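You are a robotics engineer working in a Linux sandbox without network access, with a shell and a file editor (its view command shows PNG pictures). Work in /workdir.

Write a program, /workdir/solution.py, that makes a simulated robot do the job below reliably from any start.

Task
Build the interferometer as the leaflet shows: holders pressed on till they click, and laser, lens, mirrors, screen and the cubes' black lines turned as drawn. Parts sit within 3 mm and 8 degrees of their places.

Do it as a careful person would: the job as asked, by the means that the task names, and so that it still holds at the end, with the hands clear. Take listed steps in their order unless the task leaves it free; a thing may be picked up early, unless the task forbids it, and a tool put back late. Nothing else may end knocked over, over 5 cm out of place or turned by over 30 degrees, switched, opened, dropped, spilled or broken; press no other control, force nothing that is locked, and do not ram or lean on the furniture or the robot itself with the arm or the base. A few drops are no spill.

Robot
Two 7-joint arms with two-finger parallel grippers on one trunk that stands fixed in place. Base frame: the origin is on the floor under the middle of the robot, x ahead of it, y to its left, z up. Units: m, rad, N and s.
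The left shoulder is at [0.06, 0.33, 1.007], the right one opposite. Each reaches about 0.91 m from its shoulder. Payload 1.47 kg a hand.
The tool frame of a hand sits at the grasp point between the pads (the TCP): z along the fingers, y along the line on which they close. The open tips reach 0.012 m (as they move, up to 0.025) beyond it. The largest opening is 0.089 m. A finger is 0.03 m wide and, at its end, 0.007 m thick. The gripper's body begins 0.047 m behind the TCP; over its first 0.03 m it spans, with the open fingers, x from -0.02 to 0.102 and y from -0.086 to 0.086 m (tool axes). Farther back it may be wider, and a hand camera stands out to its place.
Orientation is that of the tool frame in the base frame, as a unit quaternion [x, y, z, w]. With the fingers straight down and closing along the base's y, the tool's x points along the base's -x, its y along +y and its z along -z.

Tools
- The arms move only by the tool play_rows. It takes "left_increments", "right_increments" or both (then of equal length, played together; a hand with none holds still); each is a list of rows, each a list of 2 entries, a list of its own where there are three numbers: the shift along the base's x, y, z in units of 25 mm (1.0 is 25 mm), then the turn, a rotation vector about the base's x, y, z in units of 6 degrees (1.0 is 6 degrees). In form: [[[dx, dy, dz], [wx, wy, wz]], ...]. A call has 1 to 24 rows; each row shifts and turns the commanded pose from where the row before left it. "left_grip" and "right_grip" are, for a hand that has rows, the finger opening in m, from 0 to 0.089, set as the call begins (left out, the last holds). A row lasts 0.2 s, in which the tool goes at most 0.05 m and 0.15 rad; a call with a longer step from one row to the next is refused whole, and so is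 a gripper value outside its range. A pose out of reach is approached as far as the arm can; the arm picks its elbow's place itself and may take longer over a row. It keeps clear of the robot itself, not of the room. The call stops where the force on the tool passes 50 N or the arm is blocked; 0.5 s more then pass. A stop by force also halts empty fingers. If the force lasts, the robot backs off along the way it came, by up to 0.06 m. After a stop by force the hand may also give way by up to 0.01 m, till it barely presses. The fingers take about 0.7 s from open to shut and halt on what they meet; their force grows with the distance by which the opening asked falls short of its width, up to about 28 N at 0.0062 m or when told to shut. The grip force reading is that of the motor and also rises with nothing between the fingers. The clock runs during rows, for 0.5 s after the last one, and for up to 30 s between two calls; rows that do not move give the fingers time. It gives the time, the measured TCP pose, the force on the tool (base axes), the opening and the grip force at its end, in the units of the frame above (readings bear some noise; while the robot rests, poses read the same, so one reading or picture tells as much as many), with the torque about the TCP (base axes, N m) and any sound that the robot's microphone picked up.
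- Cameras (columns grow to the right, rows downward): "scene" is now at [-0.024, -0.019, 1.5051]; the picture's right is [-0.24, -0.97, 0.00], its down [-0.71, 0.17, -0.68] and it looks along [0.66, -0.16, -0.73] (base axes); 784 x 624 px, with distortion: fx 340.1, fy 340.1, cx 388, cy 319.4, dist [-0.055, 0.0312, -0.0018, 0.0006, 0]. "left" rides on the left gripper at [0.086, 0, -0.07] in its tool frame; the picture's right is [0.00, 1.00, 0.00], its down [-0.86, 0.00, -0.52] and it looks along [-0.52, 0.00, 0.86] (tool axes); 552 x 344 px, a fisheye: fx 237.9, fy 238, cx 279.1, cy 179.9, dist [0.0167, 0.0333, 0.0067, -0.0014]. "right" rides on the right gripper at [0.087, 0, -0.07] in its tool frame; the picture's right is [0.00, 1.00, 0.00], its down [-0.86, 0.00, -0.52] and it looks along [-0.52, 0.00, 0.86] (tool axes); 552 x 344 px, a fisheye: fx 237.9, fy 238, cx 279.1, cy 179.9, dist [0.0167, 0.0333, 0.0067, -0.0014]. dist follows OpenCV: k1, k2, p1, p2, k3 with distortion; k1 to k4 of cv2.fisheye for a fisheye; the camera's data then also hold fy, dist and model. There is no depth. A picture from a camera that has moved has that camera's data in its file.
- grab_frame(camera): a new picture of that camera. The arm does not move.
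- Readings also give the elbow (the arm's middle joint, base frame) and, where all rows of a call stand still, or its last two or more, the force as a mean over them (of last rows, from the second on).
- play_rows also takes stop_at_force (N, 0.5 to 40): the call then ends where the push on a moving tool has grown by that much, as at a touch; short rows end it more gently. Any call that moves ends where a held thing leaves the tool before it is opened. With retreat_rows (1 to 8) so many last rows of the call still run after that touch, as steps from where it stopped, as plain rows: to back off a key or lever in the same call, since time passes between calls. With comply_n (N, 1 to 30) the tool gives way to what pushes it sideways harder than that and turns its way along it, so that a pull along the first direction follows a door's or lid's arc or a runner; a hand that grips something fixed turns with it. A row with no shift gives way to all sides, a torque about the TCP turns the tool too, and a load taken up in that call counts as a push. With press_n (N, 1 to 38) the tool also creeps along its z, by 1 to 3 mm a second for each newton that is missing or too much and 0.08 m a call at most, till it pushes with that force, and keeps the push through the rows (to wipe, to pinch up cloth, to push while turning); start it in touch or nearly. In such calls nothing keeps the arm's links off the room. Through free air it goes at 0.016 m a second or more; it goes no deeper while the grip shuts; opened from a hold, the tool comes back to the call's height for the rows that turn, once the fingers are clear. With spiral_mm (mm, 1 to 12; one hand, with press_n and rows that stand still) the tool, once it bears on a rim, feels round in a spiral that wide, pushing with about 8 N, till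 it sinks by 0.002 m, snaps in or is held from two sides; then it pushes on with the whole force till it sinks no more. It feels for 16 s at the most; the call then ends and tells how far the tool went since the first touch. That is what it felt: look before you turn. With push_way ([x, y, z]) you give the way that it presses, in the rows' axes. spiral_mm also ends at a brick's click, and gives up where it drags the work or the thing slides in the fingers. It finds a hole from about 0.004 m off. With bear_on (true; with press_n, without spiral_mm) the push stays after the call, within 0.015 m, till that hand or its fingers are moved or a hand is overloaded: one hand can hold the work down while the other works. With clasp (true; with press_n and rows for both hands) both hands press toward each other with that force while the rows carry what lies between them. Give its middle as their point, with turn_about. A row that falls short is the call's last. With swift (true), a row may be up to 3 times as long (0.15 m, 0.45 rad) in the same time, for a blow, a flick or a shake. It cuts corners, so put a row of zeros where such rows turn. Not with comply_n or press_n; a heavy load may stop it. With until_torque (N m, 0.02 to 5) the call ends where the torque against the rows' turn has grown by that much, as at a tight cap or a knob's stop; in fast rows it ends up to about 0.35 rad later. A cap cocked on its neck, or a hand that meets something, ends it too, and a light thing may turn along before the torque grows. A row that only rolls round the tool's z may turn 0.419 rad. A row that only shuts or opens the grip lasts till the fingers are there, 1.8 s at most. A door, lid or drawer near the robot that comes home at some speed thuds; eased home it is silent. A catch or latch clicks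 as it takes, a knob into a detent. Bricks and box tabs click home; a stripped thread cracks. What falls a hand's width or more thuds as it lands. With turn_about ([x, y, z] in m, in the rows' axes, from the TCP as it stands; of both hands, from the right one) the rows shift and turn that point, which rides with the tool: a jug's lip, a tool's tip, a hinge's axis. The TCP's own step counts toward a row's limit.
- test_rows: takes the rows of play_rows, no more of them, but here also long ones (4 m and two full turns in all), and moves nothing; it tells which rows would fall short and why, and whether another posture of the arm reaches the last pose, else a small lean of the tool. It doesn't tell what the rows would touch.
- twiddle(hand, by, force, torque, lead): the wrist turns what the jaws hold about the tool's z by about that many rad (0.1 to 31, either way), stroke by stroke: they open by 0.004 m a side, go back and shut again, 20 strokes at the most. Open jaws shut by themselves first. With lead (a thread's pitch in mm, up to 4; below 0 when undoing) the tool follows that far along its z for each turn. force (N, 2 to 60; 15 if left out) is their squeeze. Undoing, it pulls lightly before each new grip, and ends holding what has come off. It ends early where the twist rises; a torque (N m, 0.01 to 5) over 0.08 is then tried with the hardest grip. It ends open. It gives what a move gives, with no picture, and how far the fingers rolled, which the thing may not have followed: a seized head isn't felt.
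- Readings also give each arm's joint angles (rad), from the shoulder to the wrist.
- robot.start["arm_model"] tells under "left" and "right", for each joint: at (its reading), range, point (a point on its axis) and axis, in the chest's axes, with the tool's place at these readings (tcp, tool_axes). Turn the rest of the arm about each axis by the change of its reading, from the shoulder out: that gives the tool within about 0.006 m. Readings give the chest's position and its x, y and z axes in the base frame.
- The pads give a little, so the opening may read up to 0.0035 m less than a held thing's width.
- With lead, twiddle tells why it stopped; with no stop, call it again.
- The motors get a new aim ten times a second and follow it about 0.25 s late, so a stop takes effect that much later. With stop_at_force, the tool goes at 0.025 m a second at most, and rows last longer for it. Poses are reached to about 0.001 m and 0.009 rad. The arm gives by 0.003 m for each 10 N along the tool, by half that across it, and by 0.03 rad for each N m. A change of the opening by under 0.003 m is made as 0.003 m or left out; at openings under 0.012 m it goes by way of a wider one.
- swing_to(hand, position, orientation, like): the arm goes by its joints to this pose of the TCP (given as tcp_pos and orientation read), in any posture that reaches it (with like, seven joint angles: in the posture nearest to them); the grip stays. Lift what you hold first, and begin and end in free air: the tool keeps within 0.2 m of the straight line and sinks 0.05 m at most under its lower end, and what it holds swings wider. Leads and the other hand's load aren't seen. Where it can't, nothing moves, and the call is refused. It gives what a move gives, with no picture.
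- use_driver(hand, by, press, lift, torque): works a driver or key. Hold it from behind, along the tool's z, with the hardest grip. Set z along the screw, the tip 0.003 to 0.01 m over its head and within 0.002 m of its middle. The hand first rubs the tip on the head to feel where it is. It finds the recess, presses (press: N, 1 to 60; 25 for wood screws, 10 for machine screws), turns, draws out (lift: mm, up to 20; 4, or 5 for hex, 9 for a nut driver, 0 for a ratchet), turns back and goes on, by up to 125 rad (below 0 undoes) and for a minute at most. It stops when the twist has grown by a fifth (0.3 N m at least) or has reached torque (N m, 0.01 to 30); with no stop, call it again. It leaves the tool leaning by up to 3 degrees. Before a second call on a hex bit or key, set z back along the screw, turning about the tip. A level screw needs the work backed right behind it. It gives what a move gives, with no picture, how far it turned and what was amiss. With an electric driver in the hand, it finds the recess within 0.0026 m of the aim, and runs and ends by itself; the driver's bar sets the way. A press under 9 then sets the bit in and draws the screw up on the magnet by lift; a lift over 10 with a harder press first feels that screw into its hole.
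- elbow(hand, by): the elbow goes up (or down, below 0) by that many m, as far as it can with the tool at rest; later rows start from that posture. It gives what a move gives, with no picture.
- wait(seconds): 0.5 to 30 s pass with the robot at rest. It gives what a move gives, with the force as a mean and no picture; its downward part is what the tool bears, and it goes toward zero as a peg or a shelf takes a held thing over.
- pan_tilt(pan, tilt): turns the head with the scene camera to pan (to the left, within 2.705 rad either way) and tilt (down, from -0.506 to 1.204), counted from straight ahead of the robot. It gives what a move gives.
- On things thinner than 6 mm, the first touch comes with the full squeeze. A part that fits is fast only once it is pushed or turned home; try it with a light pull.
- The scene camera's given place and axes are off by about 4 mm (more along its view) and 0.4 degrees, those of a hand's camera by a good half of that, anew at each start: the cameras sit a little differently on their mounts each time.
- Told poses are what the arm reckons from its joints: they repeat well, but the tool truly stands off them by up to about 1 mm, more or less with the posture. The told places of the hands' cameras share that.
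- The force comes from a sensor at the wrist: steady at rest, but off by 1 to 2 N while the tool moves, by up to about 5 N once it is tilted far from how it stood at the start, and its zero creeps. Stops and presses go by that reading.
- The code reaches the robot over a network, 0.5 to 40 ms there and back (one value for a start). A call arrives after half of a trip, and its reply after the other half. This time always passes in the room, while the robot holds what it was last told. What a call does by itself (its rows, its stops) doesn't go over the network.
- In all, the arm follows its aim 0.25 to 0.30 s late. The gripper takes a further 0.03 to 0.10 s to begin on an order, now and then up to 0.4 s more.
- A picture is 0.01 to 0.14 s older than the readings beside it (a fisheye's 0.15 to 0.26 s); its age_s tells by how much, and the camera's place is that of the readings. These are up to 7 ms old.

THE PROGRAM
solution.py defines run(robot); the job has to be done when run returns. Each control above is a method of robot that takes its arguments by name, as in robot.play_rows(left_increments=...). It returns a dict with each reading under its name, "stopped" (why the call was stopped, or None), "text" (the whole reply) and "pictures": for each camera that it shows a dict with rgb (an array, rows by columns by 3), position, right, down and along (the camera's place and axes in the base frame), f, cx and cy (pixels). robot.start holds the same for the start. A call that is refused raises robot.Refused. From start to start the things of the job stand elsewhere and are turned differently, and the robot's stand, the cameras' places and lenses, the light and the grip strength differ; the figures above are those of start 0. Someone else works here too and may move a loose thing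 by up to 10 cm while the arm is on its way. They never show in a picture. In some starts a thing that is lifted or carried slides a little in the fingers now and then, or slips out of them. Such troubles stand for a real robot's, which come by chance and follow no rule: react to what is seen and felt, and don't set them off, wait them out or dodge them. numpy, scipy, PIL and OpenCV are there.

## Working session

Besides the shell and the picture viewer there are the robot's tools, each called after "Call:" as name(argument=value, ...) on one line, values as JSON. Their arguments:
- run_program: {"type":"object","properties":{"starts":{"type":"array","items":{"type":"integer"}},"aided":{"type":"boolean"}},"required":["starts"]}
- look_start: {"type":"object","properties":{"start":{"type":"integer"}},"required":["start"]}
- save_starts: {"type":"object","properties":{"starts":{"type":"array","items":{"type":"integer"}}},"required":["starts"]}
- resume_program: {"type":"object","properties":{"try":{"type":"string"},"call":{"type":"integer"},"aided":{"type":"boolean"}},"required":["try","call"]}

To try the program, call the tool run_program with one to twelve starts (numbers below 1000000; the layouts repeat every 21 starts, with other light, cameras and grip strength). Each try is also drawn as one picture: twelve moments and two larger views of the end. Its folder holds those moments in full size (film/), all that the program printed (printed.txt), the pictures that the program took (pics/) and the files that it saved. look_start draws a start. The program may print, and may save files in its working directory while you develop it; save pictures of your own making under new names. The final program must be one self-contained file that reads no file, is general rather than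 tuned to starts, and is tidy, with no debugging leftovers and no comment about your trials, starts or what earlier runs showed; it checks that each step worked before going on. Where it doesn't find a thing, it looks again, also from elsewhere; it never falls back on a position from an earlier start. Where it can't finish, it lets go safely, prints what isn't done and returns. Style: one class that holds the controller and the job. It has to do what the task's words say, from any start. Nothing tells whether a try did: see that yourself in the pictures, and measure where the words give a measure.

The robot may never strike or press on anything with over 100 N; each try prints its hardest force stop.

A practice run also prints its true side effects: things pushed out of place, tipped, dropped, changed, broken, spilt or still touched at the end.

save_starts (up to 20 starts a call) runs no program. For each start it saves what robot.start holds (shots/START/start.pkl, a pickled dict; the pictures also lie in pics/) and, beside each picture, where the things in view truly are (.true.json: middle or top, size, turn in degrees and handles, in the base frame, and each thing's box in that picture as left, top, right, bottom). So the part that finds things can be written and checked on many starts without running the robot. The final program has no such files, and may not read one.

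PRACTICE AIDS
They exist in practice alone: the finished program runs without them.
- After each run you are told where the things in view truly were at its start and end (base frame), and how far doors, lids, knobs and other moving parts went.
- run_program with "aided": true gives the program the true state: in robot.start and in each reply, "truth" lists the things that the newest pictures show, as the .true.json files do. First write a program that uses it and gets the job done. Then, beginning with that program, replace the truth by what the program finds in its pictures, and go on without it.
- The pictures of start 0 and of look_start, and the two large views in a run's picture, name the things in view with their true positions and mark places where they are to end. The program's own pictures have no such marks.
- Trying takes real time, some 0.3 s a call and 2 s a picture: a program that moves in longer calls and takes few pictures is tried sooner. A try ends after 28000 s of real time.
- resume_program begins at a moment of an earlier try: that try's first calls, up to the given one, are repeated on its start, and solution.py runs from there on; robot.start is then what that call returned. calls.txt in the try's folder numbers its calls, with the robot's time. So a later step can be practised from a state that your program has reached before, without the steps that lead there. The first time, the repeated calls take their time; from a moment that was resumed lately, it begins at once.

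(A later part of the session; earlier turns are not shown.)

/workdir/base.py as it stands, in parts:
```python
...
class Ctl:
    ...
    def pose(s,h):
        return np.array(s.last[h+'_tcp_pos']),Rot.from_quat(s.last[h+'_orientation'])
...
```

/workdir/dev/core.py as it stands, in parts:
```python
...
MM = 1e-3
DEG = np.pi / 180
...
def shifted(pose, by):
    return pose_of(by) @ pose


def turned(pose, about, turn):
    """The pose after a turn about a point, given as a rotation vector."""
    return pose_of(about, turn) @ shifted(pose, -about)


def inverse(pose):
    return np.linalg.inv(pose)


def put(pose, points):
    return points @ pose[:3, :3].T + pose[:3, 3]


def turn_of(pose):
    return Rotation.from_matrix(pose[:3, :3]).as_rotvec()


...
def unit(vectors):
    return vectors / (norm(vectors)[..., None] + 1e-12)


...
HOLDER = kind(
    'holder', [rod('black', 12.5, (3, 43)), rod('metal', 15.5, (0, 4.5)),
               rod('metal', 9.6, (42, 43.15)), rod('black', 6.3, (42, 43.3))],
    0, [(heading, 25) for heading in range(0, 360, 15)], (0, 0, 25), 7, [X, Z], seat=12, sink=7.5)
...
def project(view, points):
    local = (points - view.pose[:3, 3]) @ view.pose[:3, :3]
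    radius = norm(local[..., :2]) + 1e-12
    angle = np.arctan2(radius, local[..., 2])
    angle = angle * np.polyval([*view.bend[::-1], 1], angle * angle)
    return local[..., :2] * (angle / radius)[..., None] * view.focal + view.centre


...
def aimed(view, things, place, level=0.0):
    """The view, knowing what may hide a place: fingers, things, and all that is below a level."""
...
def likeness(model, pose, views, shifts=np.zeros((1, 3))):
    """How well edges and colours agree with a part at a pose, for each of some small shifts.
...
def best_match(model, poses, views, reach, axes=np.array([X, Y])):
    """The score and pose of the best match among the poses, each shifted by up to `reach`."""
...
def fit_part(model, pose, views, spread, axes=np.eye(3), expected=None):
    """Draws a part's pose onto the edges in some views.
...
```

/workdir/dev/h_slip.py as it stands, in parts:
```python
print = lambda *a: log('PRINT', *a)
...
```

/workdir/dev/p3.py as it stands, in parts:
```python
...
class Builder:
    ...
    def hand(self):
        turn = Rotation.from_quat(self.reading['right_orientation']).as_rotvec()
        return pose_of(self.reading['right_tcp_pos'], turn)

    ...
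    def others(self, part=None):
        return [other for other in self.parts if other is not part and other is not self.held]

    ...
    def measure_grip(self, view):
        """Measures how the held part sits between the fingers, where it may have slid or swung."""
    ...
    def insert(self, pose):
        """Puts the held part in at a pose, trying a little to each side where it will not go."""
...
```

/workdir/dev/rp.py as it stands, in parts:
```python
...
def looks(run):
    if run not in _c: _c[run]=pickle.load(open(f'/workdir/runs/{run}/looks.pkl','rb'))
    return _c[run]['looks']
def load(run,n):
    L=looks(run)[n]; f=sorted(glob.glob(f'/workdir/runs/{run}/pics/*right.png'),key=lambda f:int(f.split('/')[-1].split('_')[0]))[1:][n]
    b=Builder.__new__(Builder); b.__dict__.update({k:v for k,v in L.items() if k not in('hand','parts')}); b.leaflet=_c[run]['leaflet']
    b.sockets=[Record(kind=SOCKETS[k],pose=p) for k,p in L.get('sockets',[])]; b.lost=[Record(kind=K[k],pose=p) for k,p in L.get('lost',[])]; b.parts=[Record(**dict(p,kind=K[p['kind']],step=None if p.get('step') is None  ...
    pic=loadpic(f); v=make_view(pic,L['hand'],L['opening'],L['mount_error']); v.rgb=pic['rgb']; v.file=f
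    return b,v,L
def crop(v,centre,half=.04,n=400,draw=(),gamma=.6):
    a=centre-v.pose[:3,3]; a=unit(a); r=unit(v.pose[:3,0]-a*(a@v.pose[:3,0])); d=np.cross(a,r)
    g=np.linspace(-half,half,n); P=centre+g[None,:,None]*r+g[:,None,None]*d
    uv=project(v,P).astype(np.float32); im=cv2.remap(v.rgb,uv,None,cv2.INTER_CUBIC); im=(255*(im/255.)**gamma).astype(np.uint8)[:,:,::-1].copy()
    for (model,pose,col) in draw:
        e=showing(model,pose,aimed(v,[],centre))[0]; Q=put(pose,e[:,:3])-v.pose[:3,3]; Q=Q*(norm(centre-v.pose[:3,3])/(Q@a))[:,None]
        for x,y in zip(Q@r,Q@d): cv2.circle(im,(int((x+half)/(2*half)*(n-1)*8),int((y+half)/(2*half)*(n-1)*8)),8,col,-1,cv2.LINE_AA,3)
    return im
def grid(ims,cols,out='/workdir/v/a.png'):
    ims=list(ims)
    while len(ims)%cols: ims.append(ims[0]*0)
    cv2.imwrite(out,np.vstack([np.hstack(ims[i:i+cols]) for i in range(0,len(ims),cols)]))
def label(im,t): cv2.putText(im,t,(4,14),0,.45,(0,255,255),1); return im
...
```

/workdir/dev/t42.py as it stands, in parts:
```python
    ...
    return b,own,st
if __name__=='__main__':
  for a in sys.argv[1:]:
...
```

```bash
cd /workdir && python3 dev/brief.py -s 016_start45 016_start46  | sed 's/ PRINT the .*taken//' | cut -c1-260; cat runs/016_start*/printed.txt
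```

```text
#### 016_start45
lasercr@laser A.80 L35 DROP !! dropped
lasercr@laser any.63 any.59 found 0.59 at [888 172 754] up [-0.03 -1.00 0.08] !! none was found that can be taken
lasercr@laser any.61 found 0.61 at [888 172 754] up [-0.03 -1.00 0.09] !! none was found that can be taken
lasercr@laser any.62 found 0.62 at [889 172 754] up [-0.03 -1.00 0.09] !! none was found that can be taken
screenc@screen A.79 L23 DROP !! dropped
screenc@screen any.05 any.07 any.06 any.08 any.00 any.10 any.00 any.05 any.00 any.00 any.00 any.00 found NOTHING !! none was found that can be taken
screenc@screen any.09 any.09 any.07 any.11 any.00 any.06 any.04 any.08 any.00 any.00 any.00 any.00 found NOTHING !! none was found that can be taken DROP GIVEN UP screen clip
lasercr@laser any.60 found 0.60 at [889 172 754] up [-0.03 -1.00 0.09] !! none was found that can be taken
lasercr@laser any.59 found 0.59 at [888 172 754] up [-0.03 -0.99 0.15] !! none was found that can be taken
lasercr@laser any.58 found 0.58 at [888 172 755] up [-0.02 -0.99 0.13] !! none was found that can be taken
lasercr@laser any.60 found 0.60 at [889 172 754] up [-0.03 -0.99 0.12] !! none was found that can be taken
lasercr@laser any.60 found 0.60 at [889 173 754] up [-0.04 -0.99 0.13] !! none was found that can be taken
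lasercr@laser any.61 found 0.61 at [888 172 754] up [-0.04 -0.99 0.13] !! none was found that can be taken
lasercr@laser any.60 found 0.60 at [888 172 755] up [-0.04 -0.99 0.13] !! none was found that can be taken DROP GIVEN UP laser cradle
mirrors@nearmi !! none was found that can be taken
mirrors@nearmi any.65 found 0.65 at [641 -504 763] up [-0.00 0.00 1.00] !! none was found that can be taken
mirrors@nearmi any.70 found 0.70 at [641 -504 763] up [-0.02 0.02 1.00] !! none was found that can be taken
mirrors@nearmi any.69 found 0.69 at [641 -504 763] up [-0.00 0.00 1.00] !! none was found that can be taken
mirrors@nearmi any.68 found 0.68 at [641 -505 763] up [-0.00 0.00 1.00] !! none was found that can be taken
mirrors@nearmi any.63 found 0.63 at [641 -505 763] up [-0.00 0.00 1.00] !! none was found that can be taken
mirrors@nearmi any.64 found 0.64 at [641 -504 763] up [0.00 0.00 1.00] !! none was found that can be taken DROP GIVEN UP mirror slide
#613 t1357
#### 016_start46
holder@second A.58 L0 .09 .32 G(-0.5,16.6|-1.3) P[4.4:19 4.4:22 5.5:-1T 11.5:-0 15.1:3 17.3:8 18.8:14 18.8:14 18.8:14 18.8:14 18.3:1 13.8:-0 8.7:-0 15.4:-0T 15.7:7 16.1:14 17.3:19 25.0:19 32.8:19 33.1:26 38.4:28S]
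holder@nearmi A.63 L0 .20 .36 G(-0.5,16.0|-8.1) P[0.2:6 0.2:6 0.2:1T 0.7:8 2.4:16 3.1:23 14.6:16S]
lasercr@laser A.74(0.0,1.8,-0.2|-0.4) L25 DROP !! dropped
lasercr@laser any.62 any.59 found 0.59 at [688 81 754] up [0.00 1.00 0.03] fi.00(-2.0,0.0,1.8|0.1) !! it is not where it was
lasercr@laser any.59 found 0.59 at [688 82 754] up [0.00 -1.00 0.01] fi.00(-19.9,-0.1,-2.7|-0.1) !! it is not where it was
lasercr@laser any.61 found 0.61 at [688 81 754] up [-0.01 1.00 0.01] fi.00(19.9,0.3,-2.7|-0.1) !! it is not where it was
screenc@screen A.73(0.3,-2.2,-0.1|-0.6) L13 DROP !! dropped
screenc@screen any.04 any.10 any.08 any.00 any.07 any.00 any.00 any.00 any.04 any.08 any.00 any.00 any.00 any.00 any.00 found NOTHING !! none was found that can be taken
screenc@screen any.05 any.10 any.08 any.00 any.03 any.00 any.00 any.00 any.06 any.06 any.00 any.00 any.00 any.00 any.00 found NOTHING !! none was found that can be taken DROP GIVEN UP screen clip
lasercr@laser any.61 found 0.61 at [688 81 754] up [-0.01 1.00 0.01] fi.62 L13 STOPOVER w58 [554 -126 746] up [0.0 1.0 0.1] SET_DOWN .31 .42 G(-0.4,4.5|-7.3)
lasercr@laser any.60 found 0.60 at [529 -169 754] up [-0.01 0.99 0.16] fi.68 L45 .67 .68 S.68 P[35.0:1T] C.76
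kinemat@farmir A.50 L10 .48 .61 G(-1.4,-0.8|-2.9) S.64 P[36.0:-0T] C.55
laser@laser A.63 L15 DROP !! dropped
laser@laser any.61 found 0.61 at [602 -398 749] up [0.02 -1.00 -0.01] fi.63 L7 STOPOVER w60 [547 -490 749] up [0.0 -1.0 0.0] SET_DOWN .68 .67
laser@laser any.65 found 0.65 at [562 -495 749] up [-0.01 -1.00 -0.00] fi.68 L24 STOPOVER w60 [580 -730 740] up [0.0 0.0 1.0] SET_DOWN .70 .70 G(0.2,1.6|1.1)
laser@laser any.64 found 0.64 at [582 -735 753] up [0.01 -0.03 1.00] fi.74 L0 .62 .62 S.73 P[0.0:-0 1.0:-1 7.5:-1T 10.9:2 11.1:1T] C.72
mirrors@nearmi A.71 A.30(-2.6,-11.8,0.0|15.2) L0 DROP !! dropped
mirrors@nearmi any.76 any.77 found 0.77 at [682 -650 753] up [0.38 -0.90 0.20] fi.79 L16 STOPOVER w36 [556 -139 744] up [0.0 -1.0 0.0] SET_DOWN .72 .73
mirrors@nearmi any.72 found 0.72 at [541 -130 746] up [-0.01 -0.99 0.16] fi.81 L51 STOPOVER w32 [560 -490 740] up [0.0 0.0 1.0] SET_DOWN .59 .71 G(-1.0,-1.0|8.5)
mirrors@nearmi any.73 found 0.73 at [559 -489 758] up [0.02 -0.01 1.00] fi.72(-0.3,0.7,-0.3|3.8) fi.35(0.4,2.8,-0.2|-14.6) L0 .52 .71 G(-1.0,5.6|-10.1) S.60 P[9.4:0T 9.8:6 9.9:12] C.55(0.1,7.6,0.3|-3.3) C.28(0.5,6.1,-0.2|-4.2) !! it does not sit as drawn
mirrors@nearmi any.69 found 0.69 at [655 -390 844] up [0.00 -0.40 0.92] fi.75 L6 STOPOVER w32 [560 -490 740] up [0.0 0.0 1.0] SET_DOWN .69 .71
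mirrors@nearmi any.74 found 0.74 at [562 -490 759] up [0.02 0.00 1.00] fi.72(-0.1,0.2,-0.2|4.3) fi.42(-0.6,3.2,-0.1|11.5) L0 .49 .65 G(-1.1,5.3|-9.7) S.65(0.3,1.8,-0.1|-0.7) P[10.0:0T 10.3:7 10.3:12] C.58(0.2,7.3,1.1|1.1) C.17(0.6,2.4,0.0|-10.0) !! it does not
mirrors@nearmi any.67 found 0.67 at [655 -390 845] up [0.03 -0.44 0.90] fi.72 L2 STOPOVER w32 [560 -490 740] up [0.0 0.0 1.0] SET_DOWN .59 .64
mirrors@nearmi any.72 found 0.72 at [561 -491 758] up [0.02 -0.02 1.00] fi.72 fi.38(0.3,4.0,-0.0|-10.5) L0 .50 .69 G(-0.8,6.4|-10.3) S.65 P[10.5:0T 10.8:6 10.9:12] C.58(0.4,7.3,1.5|1.3) C.33(0.4,5.6,-0.8|-2.1) !! it does not sit as drawn
mirrors@nearmi any.69 found 0.69 at [655 -389 844] up [0.01 -0.43 0.90] fi.69 L13 STOPOVER w32 [560 -490 740] up [0.0 0.0 1.0] SET_DOWN .57 .62
mirrors@nearmi any.78 found 0.78 at [561 -491 759] up [0.01 -0.00 1.00] fi.73(-0.1,0.4,-0.2|3.2) fi.37(0.2,3.0,-0.2|-12.7) L2 .54 .62 S.68(-0.1,2.0,-0.4|-1.9) P[12.2:-0T] C.68
#923 t1850
```

View /workdir/runs/016_start38/film.png

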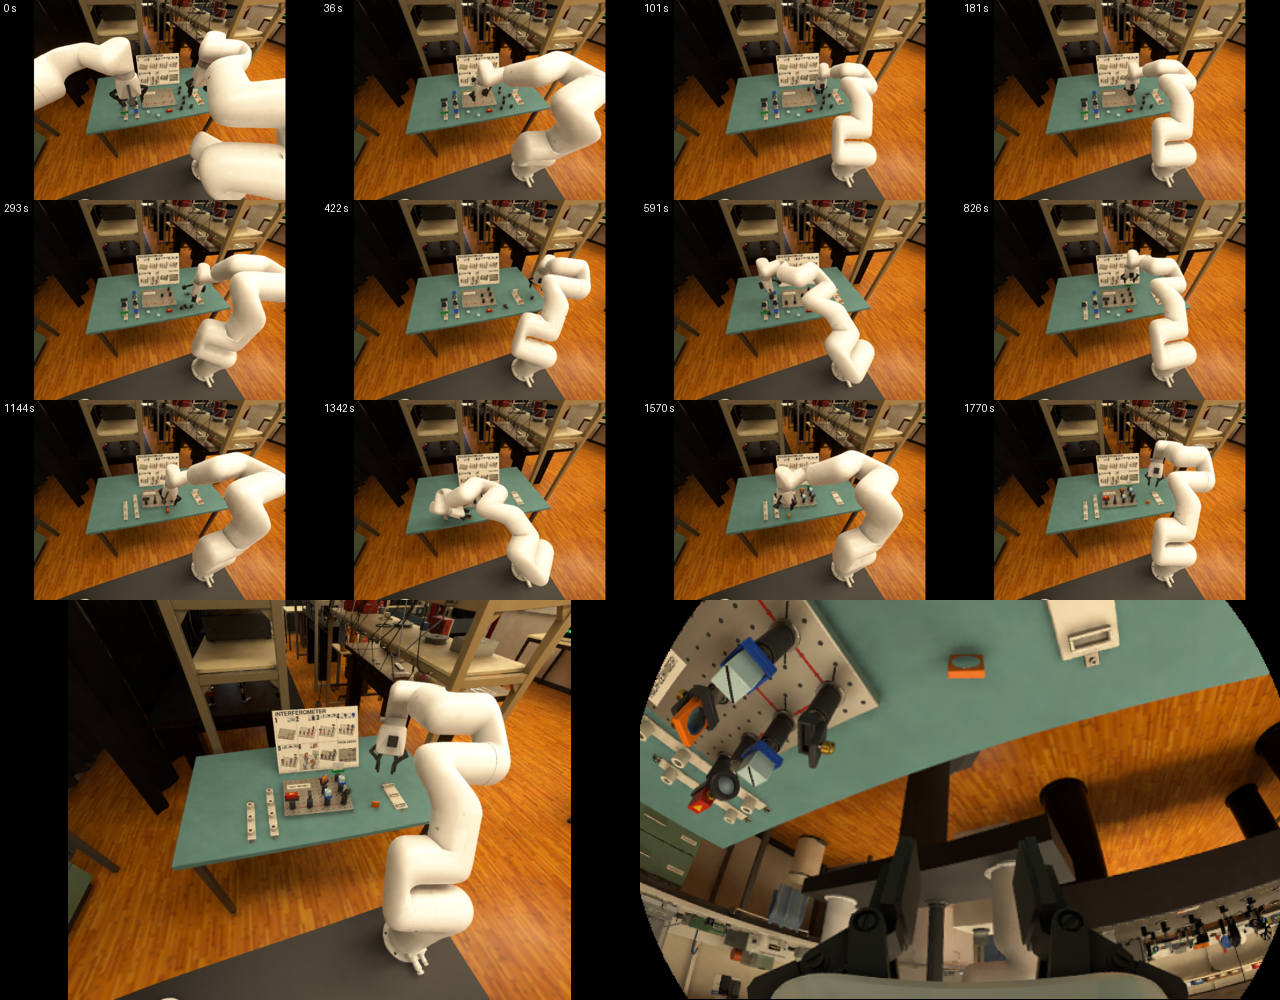

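```bash
cd /workdir && cat dev/rp.py; for s in 38 40 42 46; do echo "## $s"; grep -n -E "^(==|- )|50 N|passed|overload" runs/016_start$s/log.txt | grep -B2 -E "50 N|passed|overload" | cut -c1-300; done
```

```text
import sys,glob,json,time,pickle; sys.path[:0]=['/workdir','/workdir/dev']
from core import *
from base import loadpic
K={k.name:k for k in KINDS}
_c={}
def looks(run):
    if run not in _c: _c[run]=pickle.load(open(f'/workdir/runs/{run}/looks.pkl','rb'))
    return _c[run]['looks']
def load(run,n):
    L=looks(run)[n]; f=sorted(glob.glob(f'/workdir/runs/{run}/pics/*right.png'),key=lambda f:int(f.split('/')[-1].split('_')[0]))[1:][n]
    b=Builder.__new__(Builder); b.__dict__.update({k:v for k,v in L.items() if k not in('hand','parts')}); b.leaflet=_c[run]['leaflet']
    b.sockets=[Record(kind=SOCKETS[k],pose=p) for k,p in L.get('sockets',[])]; b.lost=[Record(kind=K[k],pose=p) for k,p in L.get('lost',[])]; b.parts=[Record(**dict(p,kind=K[p['kind']],step=None if p.get('step') is None else STEPS[p['step']])) for p in L['parts']]; b.held=next((p for p in b.parts if p.held),None)
    pic=loadpic(f); v=make_view(pic,L['hand'],L['opening'],L['mount_error']); v.rgb=pic['rgb']; v.file=f
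    return b,v,L
def crop(v,centre,half=.04,n=400,draw=(),gamma=.6):
    a=centre-v.pose[:3,3]; a=unit(a); r=unit(v.pose[:3,0]-a*(a@v.pose[:3,0])); d=np.cross(a,r)
    g=np.linspace(-half,half,n); P=centre+g[None,:,None]*r+g[:,None,None]*d
    uv=project(v,P).astype(np.float32); im=cv2.remap(v.rgb,uv,None,cv2.INTER_CUBIC); im=(255*(im/255.)**gamma).astype(np.uint8)[:,:,::-1].copy()
    for (model,pose,col) in draw:
        e=showing(model,pose,aimed(v,[],centre))[0]; Q=put(pose,e[:,:3])-v.pose[:3,3]; Q=Q*(norm(centre-v.pose[:3,3])/(Q@a))[:,None]
        for x,y in zip(Q@r,Q@d): cv2.circle(im,(int((x+half)/(2*half)*(n-1)*8),int((y+half)/(2*half)*(n-1)*8)),8,col,-1,cv2.LINE_AA,3)
    return im
def grid(ims,cols,out='/workdir/v/a.png'):
    ims=list(ims)
    while len(ims)%cols: ims.append(ims[0]*0)
    cv2.imwrite(out,np.vstack([np.hstack(ims[i:i+cols]) for i in range(0,len(ims),cols)]))
def label(im,t): cv2.putText(im,t,(4,14),0,.45,(0,255,255),1); return im
def fmt(p): return '(%.1f %.1f %.1f | %.1f %.1f %.1f)' % (*p[:3, 3] / MM, *turn_of(p) / DEG)
## 38
404:- carry
412:- insert
418:  #235 t549 3 [649.0 -138.3 786.9] e [5.0 1.9 12.4] F [1.6 -0.3 0.4] M [0.13 0.14 0.02] w25.2  Q [3 42 18 90 -16 50 7] heard: snap stopped in row 3 (right hand): the force on the tool passed its limit at 50 N (the readings are from after the stop) SNAP 
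## 40
76:- carry
83:- insert
90:  #53 t119 3 [600.7 -459.2 786.8] e [5.4 -1.6 12.2] F [0.1 0.0 0.7] M [-0.04 0.08 -0.07] w25.1  Q [-21 30 8 109 -6 41 -6] heard: snap stopped in row 3 (right hand): the force on the tool passed its limit at 50 N (the readings are from after the stop) SNAP 
--
164:- carry
171:- insert
177:  #101 t195 3 [553.2 -364.9 786.6] e [5.6 -0.8 12.0] F [0.8 -0.2 -0.1] M [0.13 0.02 0.12] w25.7  Q [-10 21 6 124 -4 36 2] heard: snap stopped in row 3 (right hand): the force on the tool passed its limit at 50 N (the readings are from after the stop) SNAP 
--
190:- carry
197:- insert
203:  #115 t219 3 [576.4 -293.2 786.7] e [5.2 0.8 12.0] F [1.0 0.0 0.7] M [-0.08 0.00 -0.10] w24.3  Q [-4 24 8 119 -6 37 -4] heard: snap stopped in row 3 (right hand): the force on the tool passed its limit at 50 N (the readings are from after the stop) SNAP 
--
216:- carry
223:- insert
229:  #129 t244 3 [599.1 -222.2 786.6] e [5.8 1.3 12.0] F [0.2 -0.2 0.5] M [0.09 0.01 -0.05] w24.3  Q [3 29 9 110 -7 41 4] heard: snap stopped in row 3 (right hand): the force on the tool passed its limit at 50 N (the readings are from after the stop) SNAP 
## 42
154:- carry
161:- insert
167:  #97 t197 3 [689.4 -322.0 787.0] e [5.0 -0.6 13.1] F [-0.2 0.3 0.2] M [0.01 0.01 0.01] w25.7  Q [-15 44 20 87 -18 52 -3] heard: snap stopped in row 3 (right hand): the force on the tool passed its limit at 50 N (the readings are from after the stop) SNAP 
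## 46
178:- carry
185:- insert
194:  #119 t212 3 [663.4 -312.2 787.2] e [7.9 -0.0 18.9] F [0.8 -0.2 0.2] M [0.04 0.01 0.04] w25.6  Q [-10 38 14 95 -12 47 -1] heard: snap stopped in row 2 (right hand): the force on the tool passed its limit at 50 N (the readings are from after the stop) SNAP 
```

```bash
cd /workdir && grep -h -o "passed its limit at [0-9]* N" runs/0*/log.txt | sort | uniq -c; grep -n -E "^(==|- )|look|like|grip change" runs/016_start46/log.txt | awk '/grip change/{print p2, p1, p0, $0} {p2=p1;p1=p0;p0=$0}' | head -3; python3 - <<'EOF'
import sys; sys.path.insert(0,'/workdir/dev')
from rp import *
for run in ['016_start46','016_start44']:
    print(run,[(i,L['step'][:6]+L['step'].split('@')[-1][:3],L['phase'][:3]) for i,L in enumerate(looks(run)) if any(p['held'] for p in L['parts']) and L['phase']!='insert'])
EOF
```

```text
      2 passed its limit at 105 N
     14 passed its limit at 50 N
      1 passed its limit at 55 N
48:  #29 look 10 50:    like 0.56 51:    like 0.63 52:    grip change [0.2 0.3 -0.0] contact [0.3 0.3 -0.6]
78:  #46 look 12 80:    like 0.09 81:    like 0.32 82:    grip change [-0.1 -1.3 -0.0] contact [-0.5 0.1 16.6]
124:  #79 look 14 126:    like 0.63 127:    like 0.63 128:    grip change [-0.0 0.1 -0.0] contact [-0.3 0.1 -0.5]
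016_start46 [(10, 'holderscr', 'car'), (12, 'holdersec', 'car'), (14, 'holderfar', 'car'), (16, 'holdernea', 'car'), (18, 'holderfir', 'car'), (20, 'holderlen', 'car'), (22, 'holderlas', 'car'), (24, 'lens plen', 'car'), (172, 'laser las', 'set'), (178, 'laser las', 'car'), (181, 'cube tsec', 'car'), (184, 'cube tfir', 'car'), (187, 'kinemafar', 'car'), (190, 'kinemanea', 'car'), (193, 'beam ssec', 'car'), (196, 'beam sfir', 'car'), (204, 'laser@las', 'set'), (210, 'laser@las', 'set'), (216, 'laser@las', 'car'), (219, 'mirrorfar', 'car'), (231, 'mirrornea', 'set'), (237, 'mirrornea', 'set'), (243, 'mirrornea', 'car'), (254, 'mirrornea', 'set'), (260, 'mirrornea', 'car'), (271, 'mirrornea', 'set'), (277, 'mirrornea', 'car'), (288, 'mirrornea', 'set'), (294, 'mirrornea', 'car')]
016_start44 [(10, 'holderscr', 'car'), (12, 'holdersec', 'car'), (23, 'holderfar', 'car'), (34, 'holdernea', 'car'), (36, 'holderfir', 'car'), (38, 'holderlen', 'car'), (72, 'holderlas', 'car'), (74, 'lens plen', 'car'), (222, 'laser las', 'set'), (228, 'laser las', 'car'), (231, 'cube tsec', 'car'), (237, 'cube tsec', 'car'), (238, 'cube tsec', 'car'), (239, 'cube tsec', 'car'), (245, 'cube tsec', 'set'), (251, 'cube tsec', 'set'), (257, 'cube tsec', 'set'), (263, 'cube tsec', 'set'), (273, 'cube tfir', 'car'), (276, 'kinemafar', 'car'), (279, 'kinemanea', 'car'), (282, 'cube tsec', 'set'), (288, 'cube tsec', 'car'), (289, 'cube tsec', 'car'), (290, 'cube tsec', 'car'), (295, 'beam ssec', 'car'), (298, 'beam sfir', 'car'), (414, 'mirrorfar', 'car'), (431, 'mirrornea', 'set'), (437, 'mirrornea', 'set'), (443, 'mirrornea', 'car'), (444, 'mirrornea', 'car')]
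```

```bash
cd /workdir && cat > dev/t50.py <<'EOF'
import sys; sys.path.insert(0,'/workdir/dev')
from rp import *
ims=[]
for a in sys.argv[1:]:
    run,n=a.split(':'); run=run if '_' in run else '016_start'+run
    b,v,L=load(run,int(n)); m=b.held.kind; e=v.hand@b.grip; b.measure_grip(v); c=put(e,m.middle)
    ims+= [label(crop(v,c,.035,330),a), crop(v,c,.035,330,[(m,e,(0,255,0)),(m,b.held.pose,(0,0,255))])]
grid(ims,4)
EOF
python3 dev/t50.py 46:12 46:14 46:219 46:243 44:231 46:181
```

```text
(no output)
```

View /workdir/v/a.png

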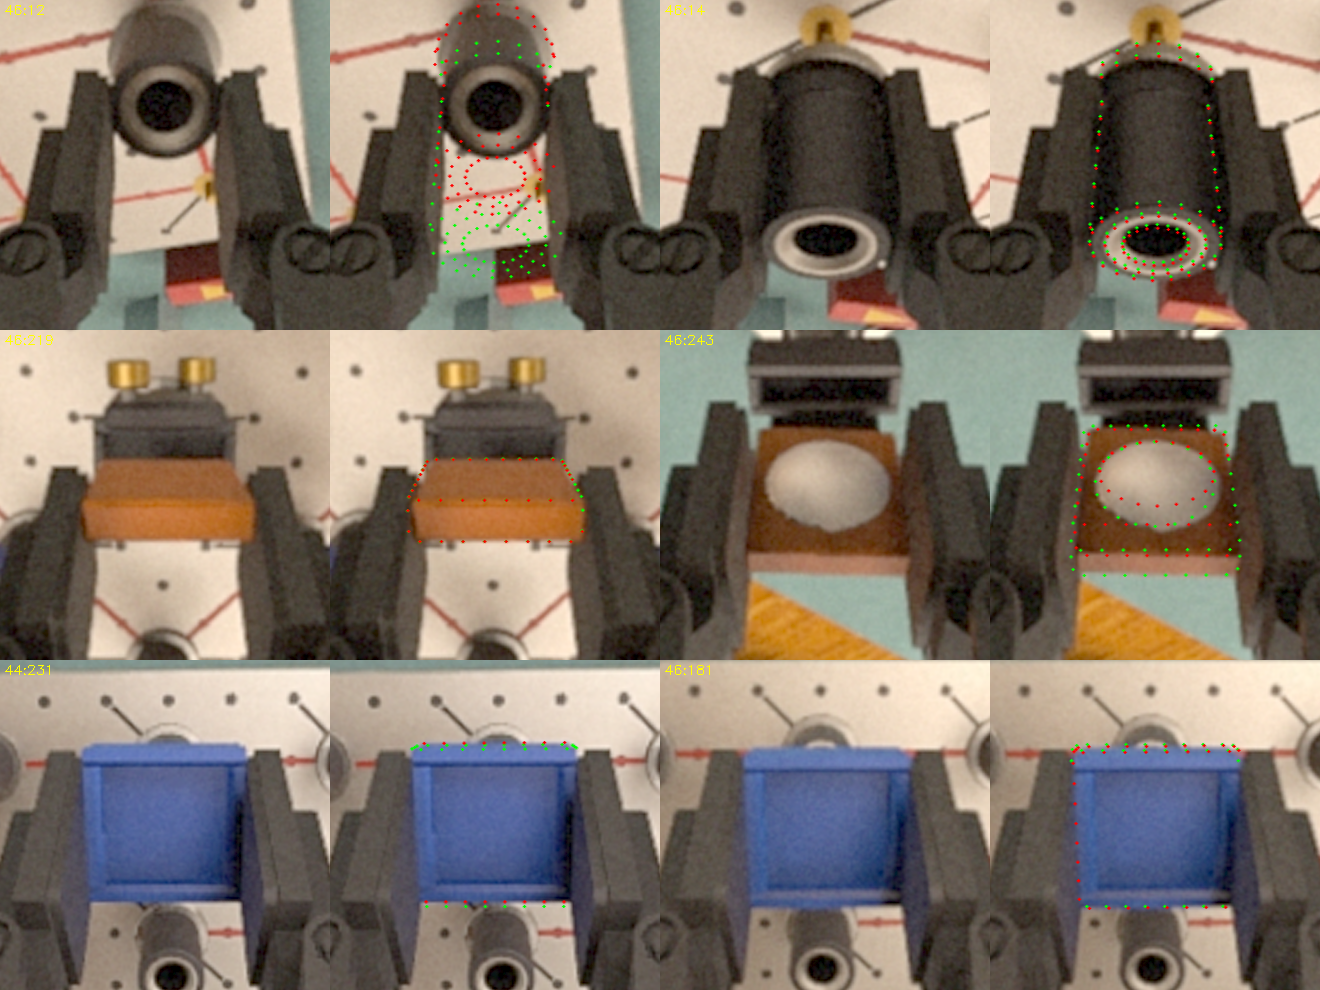

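```bash
cd /workdir && cat > dev/t51.py <<'EOF'
# collects first held looks
import sys; sys.path.insert(0,'/workdir/dev')
from rp import *
import os
out=[]
for run in sorted(os.listdir('/workdir/runs')):
    if run[:3]<'011' or not os.path.exists(f'/workdir/runs/{run}/looks.pkl'): continue
    try: LL=looks(run)
    except Exception as e: print(run,e); continue
    prev=False
    for i,L in enumerate(LL):
        h=[p for p in L['parts'] if p['held']]
        if h and not prev: out.append((run,i,h[0]['kind'],L['phase']))
        prev=bool(h)
print(len(out)); pickle.dump(out,open('/workdir/data/held.pkl','wb'))
import collections; print(collections.Counter((k,p) for _,_,k,p in out)); print(collections.Counter(r[:3] for r,_,k,p in out))
EOF
python3 dev/t51.py
```

```text
013_start1 Ran out of input
013_start10 Ran out of input
013_start2 Ran out of input
013_start3 Ran out of input
013_start4 Ran out of input
013_start6 Ran out of input
013_start7 Ran out of input
013_start8 Ran out of input
413
Counter({('holder', 'carry'): 151, ('mirror slide', 'carry'): 38, ('cube table', 'carry'): 37, ('kinematic mount', 'carry'): 34, ('beam splitter cube', 'carry'): 32, ('mirror slide', 'set_down'): 25, ('lens post', 'carry'): 20, ('laser cradle', 'carry'): 16, ('screen clip', 'carry'): 14, ('laser', 'carry'): 12, ('screen', 'carry'): 10, ('holder', 'set_down'): 9, ('laser', 'set_down'): 5, ('screen clip', 'set_down'): 3, ('laser cradle', 'set_down'): 3, ('cube table', 'set_down'): 2, ('lens post', 'set_down'): 1, ('kinematic mount', 'set_down'): 1})
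Counter({'016': 187, '014': 149, '012': 48, '011': 29})
```

```bash
cd /workdir && export OMP_NUM_THREADS=1 OPENBLAS_NUM_THREADS=1 && cat > dev/t52.py <<'EOF'
import sys; sys.path.insert(0,'/workdir/dev')
from rp import *
import rp
from multiprocessing import Pool
S=pickle.load(open('/workdir/data/held.pkl','rb'))
def one(s):
    run,n,k,ph=s
    try:
        L=looks(run)[n]
        for p in L['parts']:
            if not isinstance(p.get('step'),(int,type(None))): p['step']=None
        if run[:3]<'014': L['sockets']=[]; L['lost']=[]
        b,v,L=load(run,n)
    except Exception as e: return s,None
    m=b.held.kind; e=v.hand@b.grip; across=v.hand[:3,1]; ahead=unit(np.cross(across,Z))
    axes,pivot=np.c_[ahead,across,np.cross(ahead,across)],put(e,m.contact)
    views=[aimed(v,b.others(),pivot)]
    kept=fit_part(m,e,views,(0.7,0.3,0.7,0.3,0.7,1),axes)
    R=[(0,0,likeness(m,kept,views)[0],axes.T@(put(kept,m.contact)-pivot)/MM,axes.T@turn_of(kept@inverse(e))/DEG)]
    for ang in range(-12,13,4):
      for sl in (2,8,14,20,26):
        p=shifted(turned(e,pivot,ang*DEG*across),-sl*MM*Z)
        p=best_match(m,[p],views,0.003,axes.T[2:])[1]
        p=fit_part(m,p,views,(0.7,0.3,1.5,0.3,0.7,1),axes)
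        R.append((ang,sl,likeness(m,p,views)[0],axes.T@(put(p,m.contact)-pivot)/MM,axes.T@turn_of(p@inverse(e))/DEG))
    return s,R
if __name__=='__main__':
    with Pool(2) as P: out=P.map(one,S,8)
    pickle.dump(out,open('/workdir/data/heldfit.pkl','wb'))
EOF
time python3 dev/t52.py; cat > dev/t53.py <<'EOF'
import pickle,numpy as np
out=pickle.load(open('/workdir/data/heldfit.pkl','rb'))
print(sum(R is None for s,R in out))
f=lambda r:'%.2f(%.1f,%.1f|%.1f)'%(r[2],r[3][0],r[3][2],r[4][1])
for s,R in out:
    if R is None: continue
    k=R[0]; z=max((r for r in R[1:] if r[0]==0),key=lambda r:r[2]); a=max(R,key=lambda r:r[2])
    if (z[2]>k[2]+0.04 and abs(z[3][2]-k[3][2])>1) or a[2]>max(k[2],z[2])+0.09 or k[2]<0.4:
        print(s[0][:3]+':'+s[0][9:],s[1],s[2][:9],s[3][:3],'K',f(k),'Z',f(z),'A',f(a))
EOF
python3 dev/t53.py
```

```text
77
014:30 22 holder car K 0.68(-1.3,0.3|-0.3) Z 0.73(-0.2,-1.5|1.2) A 0.73(-0.2,-1.5|1.2)
014:30 27 laser cra car K 0.63(-0.2,-0.1|0.2) Z 0.63(0.4,-2.8|0.5) A 0.75(-1.0,-8.5|-12.2)
014:30 51 laser car K 0.33(-0.1,0.2|0.4) Z 0.36(0.4,-1.9|0.0) A 0.40(-0.1,-0.1|-2.3)
014:34 19 holder car K 0.57(-0.1,0.1|0.1) Z 0.63(0.2,-1.5|-0.6) A 0.63(0.2,-1.5|-0.6)
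014:34 35 screen cl car K 0.61(-0.1,-0.8|-0.1) Z 0.66(0.6,-3.2|0.3) A 0.66(0.6,-3.2|0.3)
014:34 47 kinematic car K 0.35(0.5,-0.7|-0.8) Z 0.37(-0.3,0.8|-0.1) A 0.38(0.1,0.5|-2.6)
014:34 50 beam spli car K 0.35(-0.0,-0.1|0.3) Z 0.64(-0.0,-4.5|-0.3) A 0.64(-0.0,-4.5|-0.3)
014:34 59 screen car K 0.55(-0.6,-0.7|0.5) Z 0.61(0.8,-10.8|-1.4) A 0.61(0.8,-10.8|-1.4)
014:35 37 holder car K 0.62(1.0,-0.1|0.5) Z 0.68(0.2,1.1|-0.0) A 0.68(0.2,1.1|-0.0)
014:35 48 cube tabl car K 0.73(-0.1,-0.2|-0.4) Z 0.73(-0.0,-0.5|-0.5) A 0.86(0.2,-1.0|-8.0)
014:35 53 cube tabl car K 0.48(-0.0,0.1|0.2) Z 0.58(-0.3,-1.9|-0.5) A 0.60(-0.0,-2.1|-1.9)
014:35 72 laser car K 0.31(0.2,-0.3|0.3) Z 0.34(0.5,-2.7|0.1) A 0.38(0.5,-1.2|-2.3)
014:36 96 kinematic car K 0.47(0.1,-0.2|-0.0) Z 0.48(0.2,-0.4|-0.1) A 0.58(1.6,-2.7|-3.0)
014:36 114 mirror sl car K 0.49(-0.4,-1.3|-1.0) Z 0.61(0.4,-4.4|-0.2) A 0.69(-0.1,-6.6|-11.7)
014:37 16 holder car K 0.57(0.3,-0.4|-0.2) Z 0.63(-0.4,1.5|-0.0) A 0.63(-0.4,1.5|-0.0)
014:37 18 holder car K 0.61(0.6,-0.3|-0.3) Z 0.66(0.2,1.4|-0.2) A 0.66(0.2,1.4|-0.2)
014:37 35 cube tabl car K 0.66(0.9,-0.0|-0.5) Z 0.77(-0.9,-1.9|0.1) A 0.81(-0.3,-2.8|-3.7)
014:37 52 beam spli car K 0.30(0.2,-0.7|-0.2) Z 0.67(0.2,-4.7|0.6) A 0.67(0.2,-4.7|0.6)
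014:37 55 laser car K 0.32(0.2,0.5|0.4) Z 0.32(0.1,0.6|0.4) A 0.38(0.1,0.0|-2.4)
014:37 61 mirror sl car K 0.59(1.3,-0.2|-1.3) Z 0.64(1.2,-5.8|-1.0) A 0.70(-0.4,-1.9|-11.4)
016:38 10 holder car K 0.63(-0.0,0.2|0.3) Z 0.67(0.2,-1.5|-0.3) A 0.67(0.2,-1.5|-0.3)
016:38 113 cube tabl set K 0.55(0.0,-0.4|-0.4) Z 0.56(0.5,-2.3|-0.6) A 0.70(0.6,1.0|-4.4)
016:38 125 kinematic car K 0.39(0.5,-0.6|-0.7) Z 0.40(0.4,-0.1|-0.5) A 0.42(0.6,0.6|-3.6)
016:38 145 mirror sl car K 0.51(1.2,-0.2|-1.4) Z 0.61(0.9,-5.5|-1.0) A 0.71(-0.3,-2.0|-11.2)
016:38 186 mirror sl car K 0.57(0.4,0.0|-0.3) Z 0.56(0.3,0.4|-0.0) A 0.69(0.3,-5.5|-11.5)
016:38 203 mirror sl car K 0.55(0.2,0.1|0.4) Z 0.55(0.0,0.2|0.4) A 0.69(0.9,-6.3|-9.0)
016:38 220 mirror sl car K 0.56(0.4,0.5|0.3) Z 0.55(0.1,0.9|0.3) A 0.66(0.5,-5.8|-11.5)
016:39 236 cube tabl car K 0.74(0.5,0.0|-0.5) Z 0.73(0.3,0.4|-0.5) A 0.84(0.7,0.1|-11.9)
016:39 282 laser car K 0.29(0.6,-0.0|0.4) Z 0.30(0.8,-0.4|0.5) A 0.32(0.1,0.1|-7.4)
016:39 285 mirror sl car K 0.48(0.9,-0.6|-0.6) Z 0.62(1.6,-6.6|-1.1) A 0.66(-0.5,-2.7|-11.3)
016:39 308 mirror sl set K 0.58(0.1,-0.0|-0.2) Z 0.58(0.1,-0.0|-0.3) A 0.68(0.3,1.0|7.9)
016:39 323 mirror sl car K 0.35(0.9,1.1|-0.0) Z 0.59(0.6,-3.9|0.1) A 0.63(1.3,-10.3|-9.1)
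016:40 14 holder car K 0.62(-0.6,0.5|0.2) Z 0.67(0.7,-1.6|1.1) A 0.67(0.7,-1.6|1.1)
016:40 159 cube tabl car K 0.50(0.3,-0.2|1.3) Z 0.54(0.1,0.8|-0.5) A 0.54(0.1,0.8|-0.5)
016:40 199 laser set K 0.12(0.2,0.6|-0.4) Z 0.13(-0.4,1.5|-0.4) A 0.13(-0.4,1.5|-0.4)
016:40 211 laser car K 0.28(0.4,-0.1|0.7) Z 0.28(0.4,-0.1|0.7) A 0.28(0.8,-2.5|-8.0)
016:40 214 mirror sl car K 0.68(0.6,-0.3|-0.3) Z 0.74(1.5,-3.3|0.1) A 0.74(1.5,-3.3|0.1)
016:40 226 mirror sl set K 0.38(-0.0,0.0|0.1) Z 0.39(-0.1,-0.5|-0.0) A 0.42(-0.1,-2.4|7.6)
016:40 232 mirror sl set K 0.57(0.3,0.2|-0.2) Z 0.57(0.4,0.1|-0.4) A 0.75(0.4,-0.4|7.9)
016:42 351 kinematic car K 0.38(1.0,-0.1|0.1) Z 0.38(0.9,0.0|0.1) A 0.38(1.0,-0.1|0.1)
016:42 386 mirror sl car K 0.50(0.3,-0.2|-0.0) Z 0.54(0.5,-0.9|-0.6) A 0.67(0.9,-5.6|-9.1)
016:42 403 mirror sl car K 0.51(0.3,-0.3|-0.1) Z 0.49(0.3,-6.1|0.1) A 0.71(0.3,-6.1|-11.3)
016:42 420 mirror sl set K 0.72(0.3,-0.4|-0.8) Z 0.78(0.1,1.0|-0.1) A 0.78(0.1,1.0|-0.1)
016:43 53 screen cl set K 0.59(0.1,-0.3|-0.1) Z 0.64(-0.3,0.9|0.4) A 0.65(-0.6,1.4|3.4)
016:44 228 laser cra car K 0.49(0.4,0.6|0.8) Z 0.68(0.3,-3.1|0.0) A 0.68(0.3,-3.1|0.0)
016:44 231 cube tabl car K 0.68(-0.7,-0.7|-0.5) Z 0.74(-0.4,-2.0|-0.4) A 0.84(-0.3,-2.1|-8.0)
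016:44 279 kinematic car K 0.30(1.0,0.2|0.0) Z 0.40(0.2,-2.6|-0.4) A 0.43(0.7,-2.8|-4.6)
016:44 437 mirror sl set K 0.60(-0.2,0.3|0.3) Z 0.56(-0.1,-0.3|-0.3) A 0.73(-0.1,1.2|11.9)
016:44 443 mirror sl car K 0.52(0.2,0.0|0.2) Z 0.53(0.2,0.0|0.2) A 0.69(0.9,-6.0|-9.0)
016:45 172 cube tabl car K 0.77(0.0,-0.3|0.1) Z 0.82(0.1,-1.8|-0.1) A 0.82(0.1,-1.8|-0.1)
016:46 10 holder car K 0.56(-0.2,0.7|0.3) Z 0.61(-0.0,-0.7|0.0) A 0.62(-0.4,0.7|-3.6)
016:46 12 holder car K 0.09(-0.5,-0.2|-0.0) Z 0.32(0.7,-17.3|-0.4) A 0.47(-0.3,-24.8|-12.1)
016:46 16 holder car K 0.20(0.0,-0.4|-0.3) Z 0.60(0.2,-23.6|0.2) A 0.60(0.2,-23.6|0.2)
016:46 172 laser cra set K 0.31(-0.1,0.4|0.1) Z 0.40(1.0,-5.0|-0.5) A 0.46(0.8,-5.2|-7.8)
016:46 181 cube tabl car K 0.71(0.4,-0.2|-0.2) Z 0.63(-0.0,-4.2|-0.0) A 0.81(0.3,-0.4|-8.0)
016:46 187 kinematic car K 0.48(0.5,-0.5|0.3) Z 0.48(0.5,-0.6|0.4) A 0.59(1.3,0.8|-3.2)
016:46 219 mirror sl car K 0.68(0.1,0.1|-0.2) Z 0.74(1.0,-3.8|0.1) A 0.74(1.0,-3.8|0.1)
016:46 237 mirror sl set K 0.59(0.4,-0.4|-0.4) Z 0.59(0.5,-0.4|-0.5) A 0.71(0.1,1.4|7.9)
016:46 243 mirror sl car K 0.52(0.3,0.3|0.2) Z 0.54(0.3,-5.2|-0.1) A 0.70(1.0,-5.5|-9.1)
016:46 260 mirror sl car K 0.49(0.4,0.2|0.2) Z 0.49(0.3,0.3|0.1) A 0.65(1.0,-5.1|-8.7)
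016:46 277 mirror sl car K 0.50(0.3,-0.1|0.0) Z 0.52(0.5,-6.4|-0.2) A 0.69(1.0,-6.5|-9.4)
real	0m45.475s
user	1m26.222s
sys	0m2.331s
```

```bash
cd /workdir && python3 dev/brief.py 016_start38 | grep -E "mirrors@farmir|screen@scr"; python3 dev/brief.py 014_start37 014_start36 014_start34| grep -E "mirrors@farmir|^screen@scr"; python3 dev/brief.py 016_start44 | head -12 | cut -c1-200; python3 - <<'EOF'
import sys; sys.path.insert(0,'/workdir/dev')
from rp import *
ims=[]
for n in (11,13,22,24,25,33):
    b,v,L=load('016_start44',n)
    im=v.rgb[:,:,::-1].copy()
    for p in b.parts:
        if p.kind is HOLDER:
            for x,y in project(v,put(p.pose,HOLDER.edges[::4,:3])): cv2.circle(im,(int(x),int(y)),0,(0,255,0) if p.step else (0,0,255),-1)
    ims.append(label(im,'%d %s %s'%(n,L['step'],L['phase'])))
    print(n,[(np.round(p.pose[:3,3]/MM).astype(int).tolist(),p.step and p.step.stud[:3]) for p in b.parts if p.kind is HOLDER])
grid(ims,2)
EOF
```

```text
screen@screen A.61 L5 .68 .68 S.63 P[15.1:0T] C.74
mirrors@farmir A.69 A.30(0.7,-8.5,0.0|-3.6) L0 .51 .61 S.63 P[6.9:-0T 11.7:-0 12.9:1T] C.71(-0.1,1.8,-0.6|0.4)
screen@screen A.57 L2 .71 .57 S.66 P[14.3:1T] C.55(1.4,-2.8,0.1|0.8)
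mirrors@farmir A.69 A.25(-0.5,-9.7,-0.0|5.3) L0 .59 .60 S.63 P[6.9:0T 11.7:0 12.9:0T] C.59(0.6,2.6,-0.8|-0.5)
screen@screen A.67 L2 .73 .73 S.69 P[14.6:-0T] C.70
mirrors@farmir A.74 A.31(1.9,-8.3,0.1|-6.0) L0 .49 .66 G(-0.2,7.7|-8.4) S.61 P[11.1:-0T 11.3:6] C.67
screen@screen A.48 L25 .55 .59 S.46 P[-0.4:0 13.4:1T] C.70
mirrors@farmir A.77 A.60(-0.5,-8.8,-0.0|2.7) L23 .72 .73 S.48 P[-0.4:0 12.2:0T] C.74(-0.9,2.1,0.9|-0.2)
#### 016_start44
 BOARD(2,-6,-0) BOARD(-5,2,0) SURVEY
holder@screen A.74 L25 .75 .75 P[5.0:0T 5.2:7 6.6:12 7.9:18 11.8:19S]
holder@second A.70 L5 .62 .62 P[5.3:1T 5.9:8 7.0:14 8.1:22 14.0:21S]
holder@farmir A.00(-8.7,-7.8,0.0|0.0) !! it is not where it was
holder@farmir any.65 any.69 found 0.69 at [634 -439 764] up [-0.00 -0.01 1.00] fi.73 L0 .63 .62 P[4.2:0T 5.1:8 6.8:15 9.2:19 10.0:27 13.2:26S]
holder@nearmi A.00(-4.5,-0.2,-0.0|-5.0) !! it is not where it was
holder@nearmi any.65 any.60 found 0.60 at [703 -357 781] up [0.01 0.02 1.00] fi.70 L0 .65 .64 P[5.1:0T 5.5:9 7.5:16 10.5:22 14.2:26S]
holder@firstc A.67 L0 .65 .64 P[4.1:0T 5.1:9 6.8:16 13.3:15S]
holder@lens A.72 L0 .65 .65 P[4.1:0T 4.4:8 6.0:16 11.0:18 11.2:26 14.9:28S]
holder@laser !! none was found that can be taken PRINT the holder for the laser: none was found that can be taken
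holder@laser any.49 found 0.49 at [703 -357 781] up [0.02 0.02 1.00] !! none was found that can be taken PRINT the holder for the laser: none was found that can be taken
11 [([714, -467, 740], None), ([736, -537, 741], None), ([649, -525, 741], None), ([634, -439, 740], None), ([575, -443, 740], None), ([778, -357, 758], 'scr'), ([587, -545, 741], None)]
13 [([714, -467, 740], None), ([703, -357, 758], 'sec'), ([649, -525, 741], None), ([634, -439, 740], None), ([575, -443, 740], None), ([778, -357, 758], 'scr'), ([587, -545, 741], None)]
22 [([703, -357, 759], 'sec'), ([649, -525, 741], None), ([634, -439, 740], None), ([575, -443, 740], None), ([778, -357, 759], 'scr'), ([587, -545, 741], None), ([634, -439, 741], None)]
24 [([703, -357, 758], 'sec'), ([704, -282, 758], 'far'), ([634, -439, 740], None), ([575, -443, 740], None), ([778, -357, 759], 'scr'), ([587, -545, 741], None), ([634, -439, 741], None)]
25 [([703, -357, 758], 'sec'), ([703, -282, 758], 'far'), ([575, -443, 740], None), ([778, -357, 758], 'scr'), ([587, -545, 741], None), ([634, -439, 741], None)]
33 [([704, -357, 758], 'sec'), ([704, -282, 758], 'far'), ([575, -443, 740], None), ([779, -357, 758], 'scr'), ([587, -545, 741], None), ([634, -439, 741], None), ([704, -356, 758], None)]
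```

View /workdir/v/a.png

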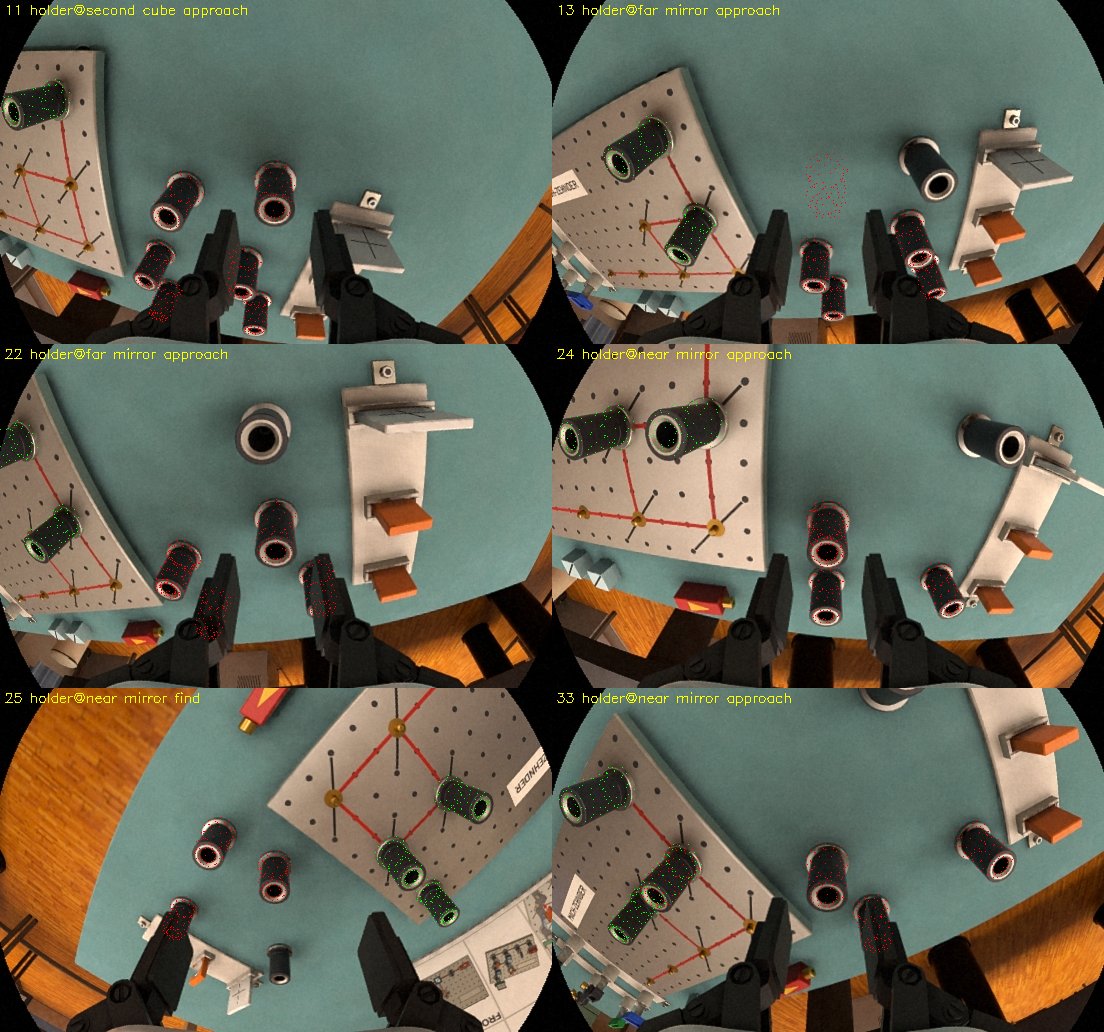

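```bash
cd /workdir && python3 dev/t50.py 38:145 014_start37:61 39:285 014_start36:114 39:323 014_start34:59 39:282 44:279
```

```text
(no output)
```

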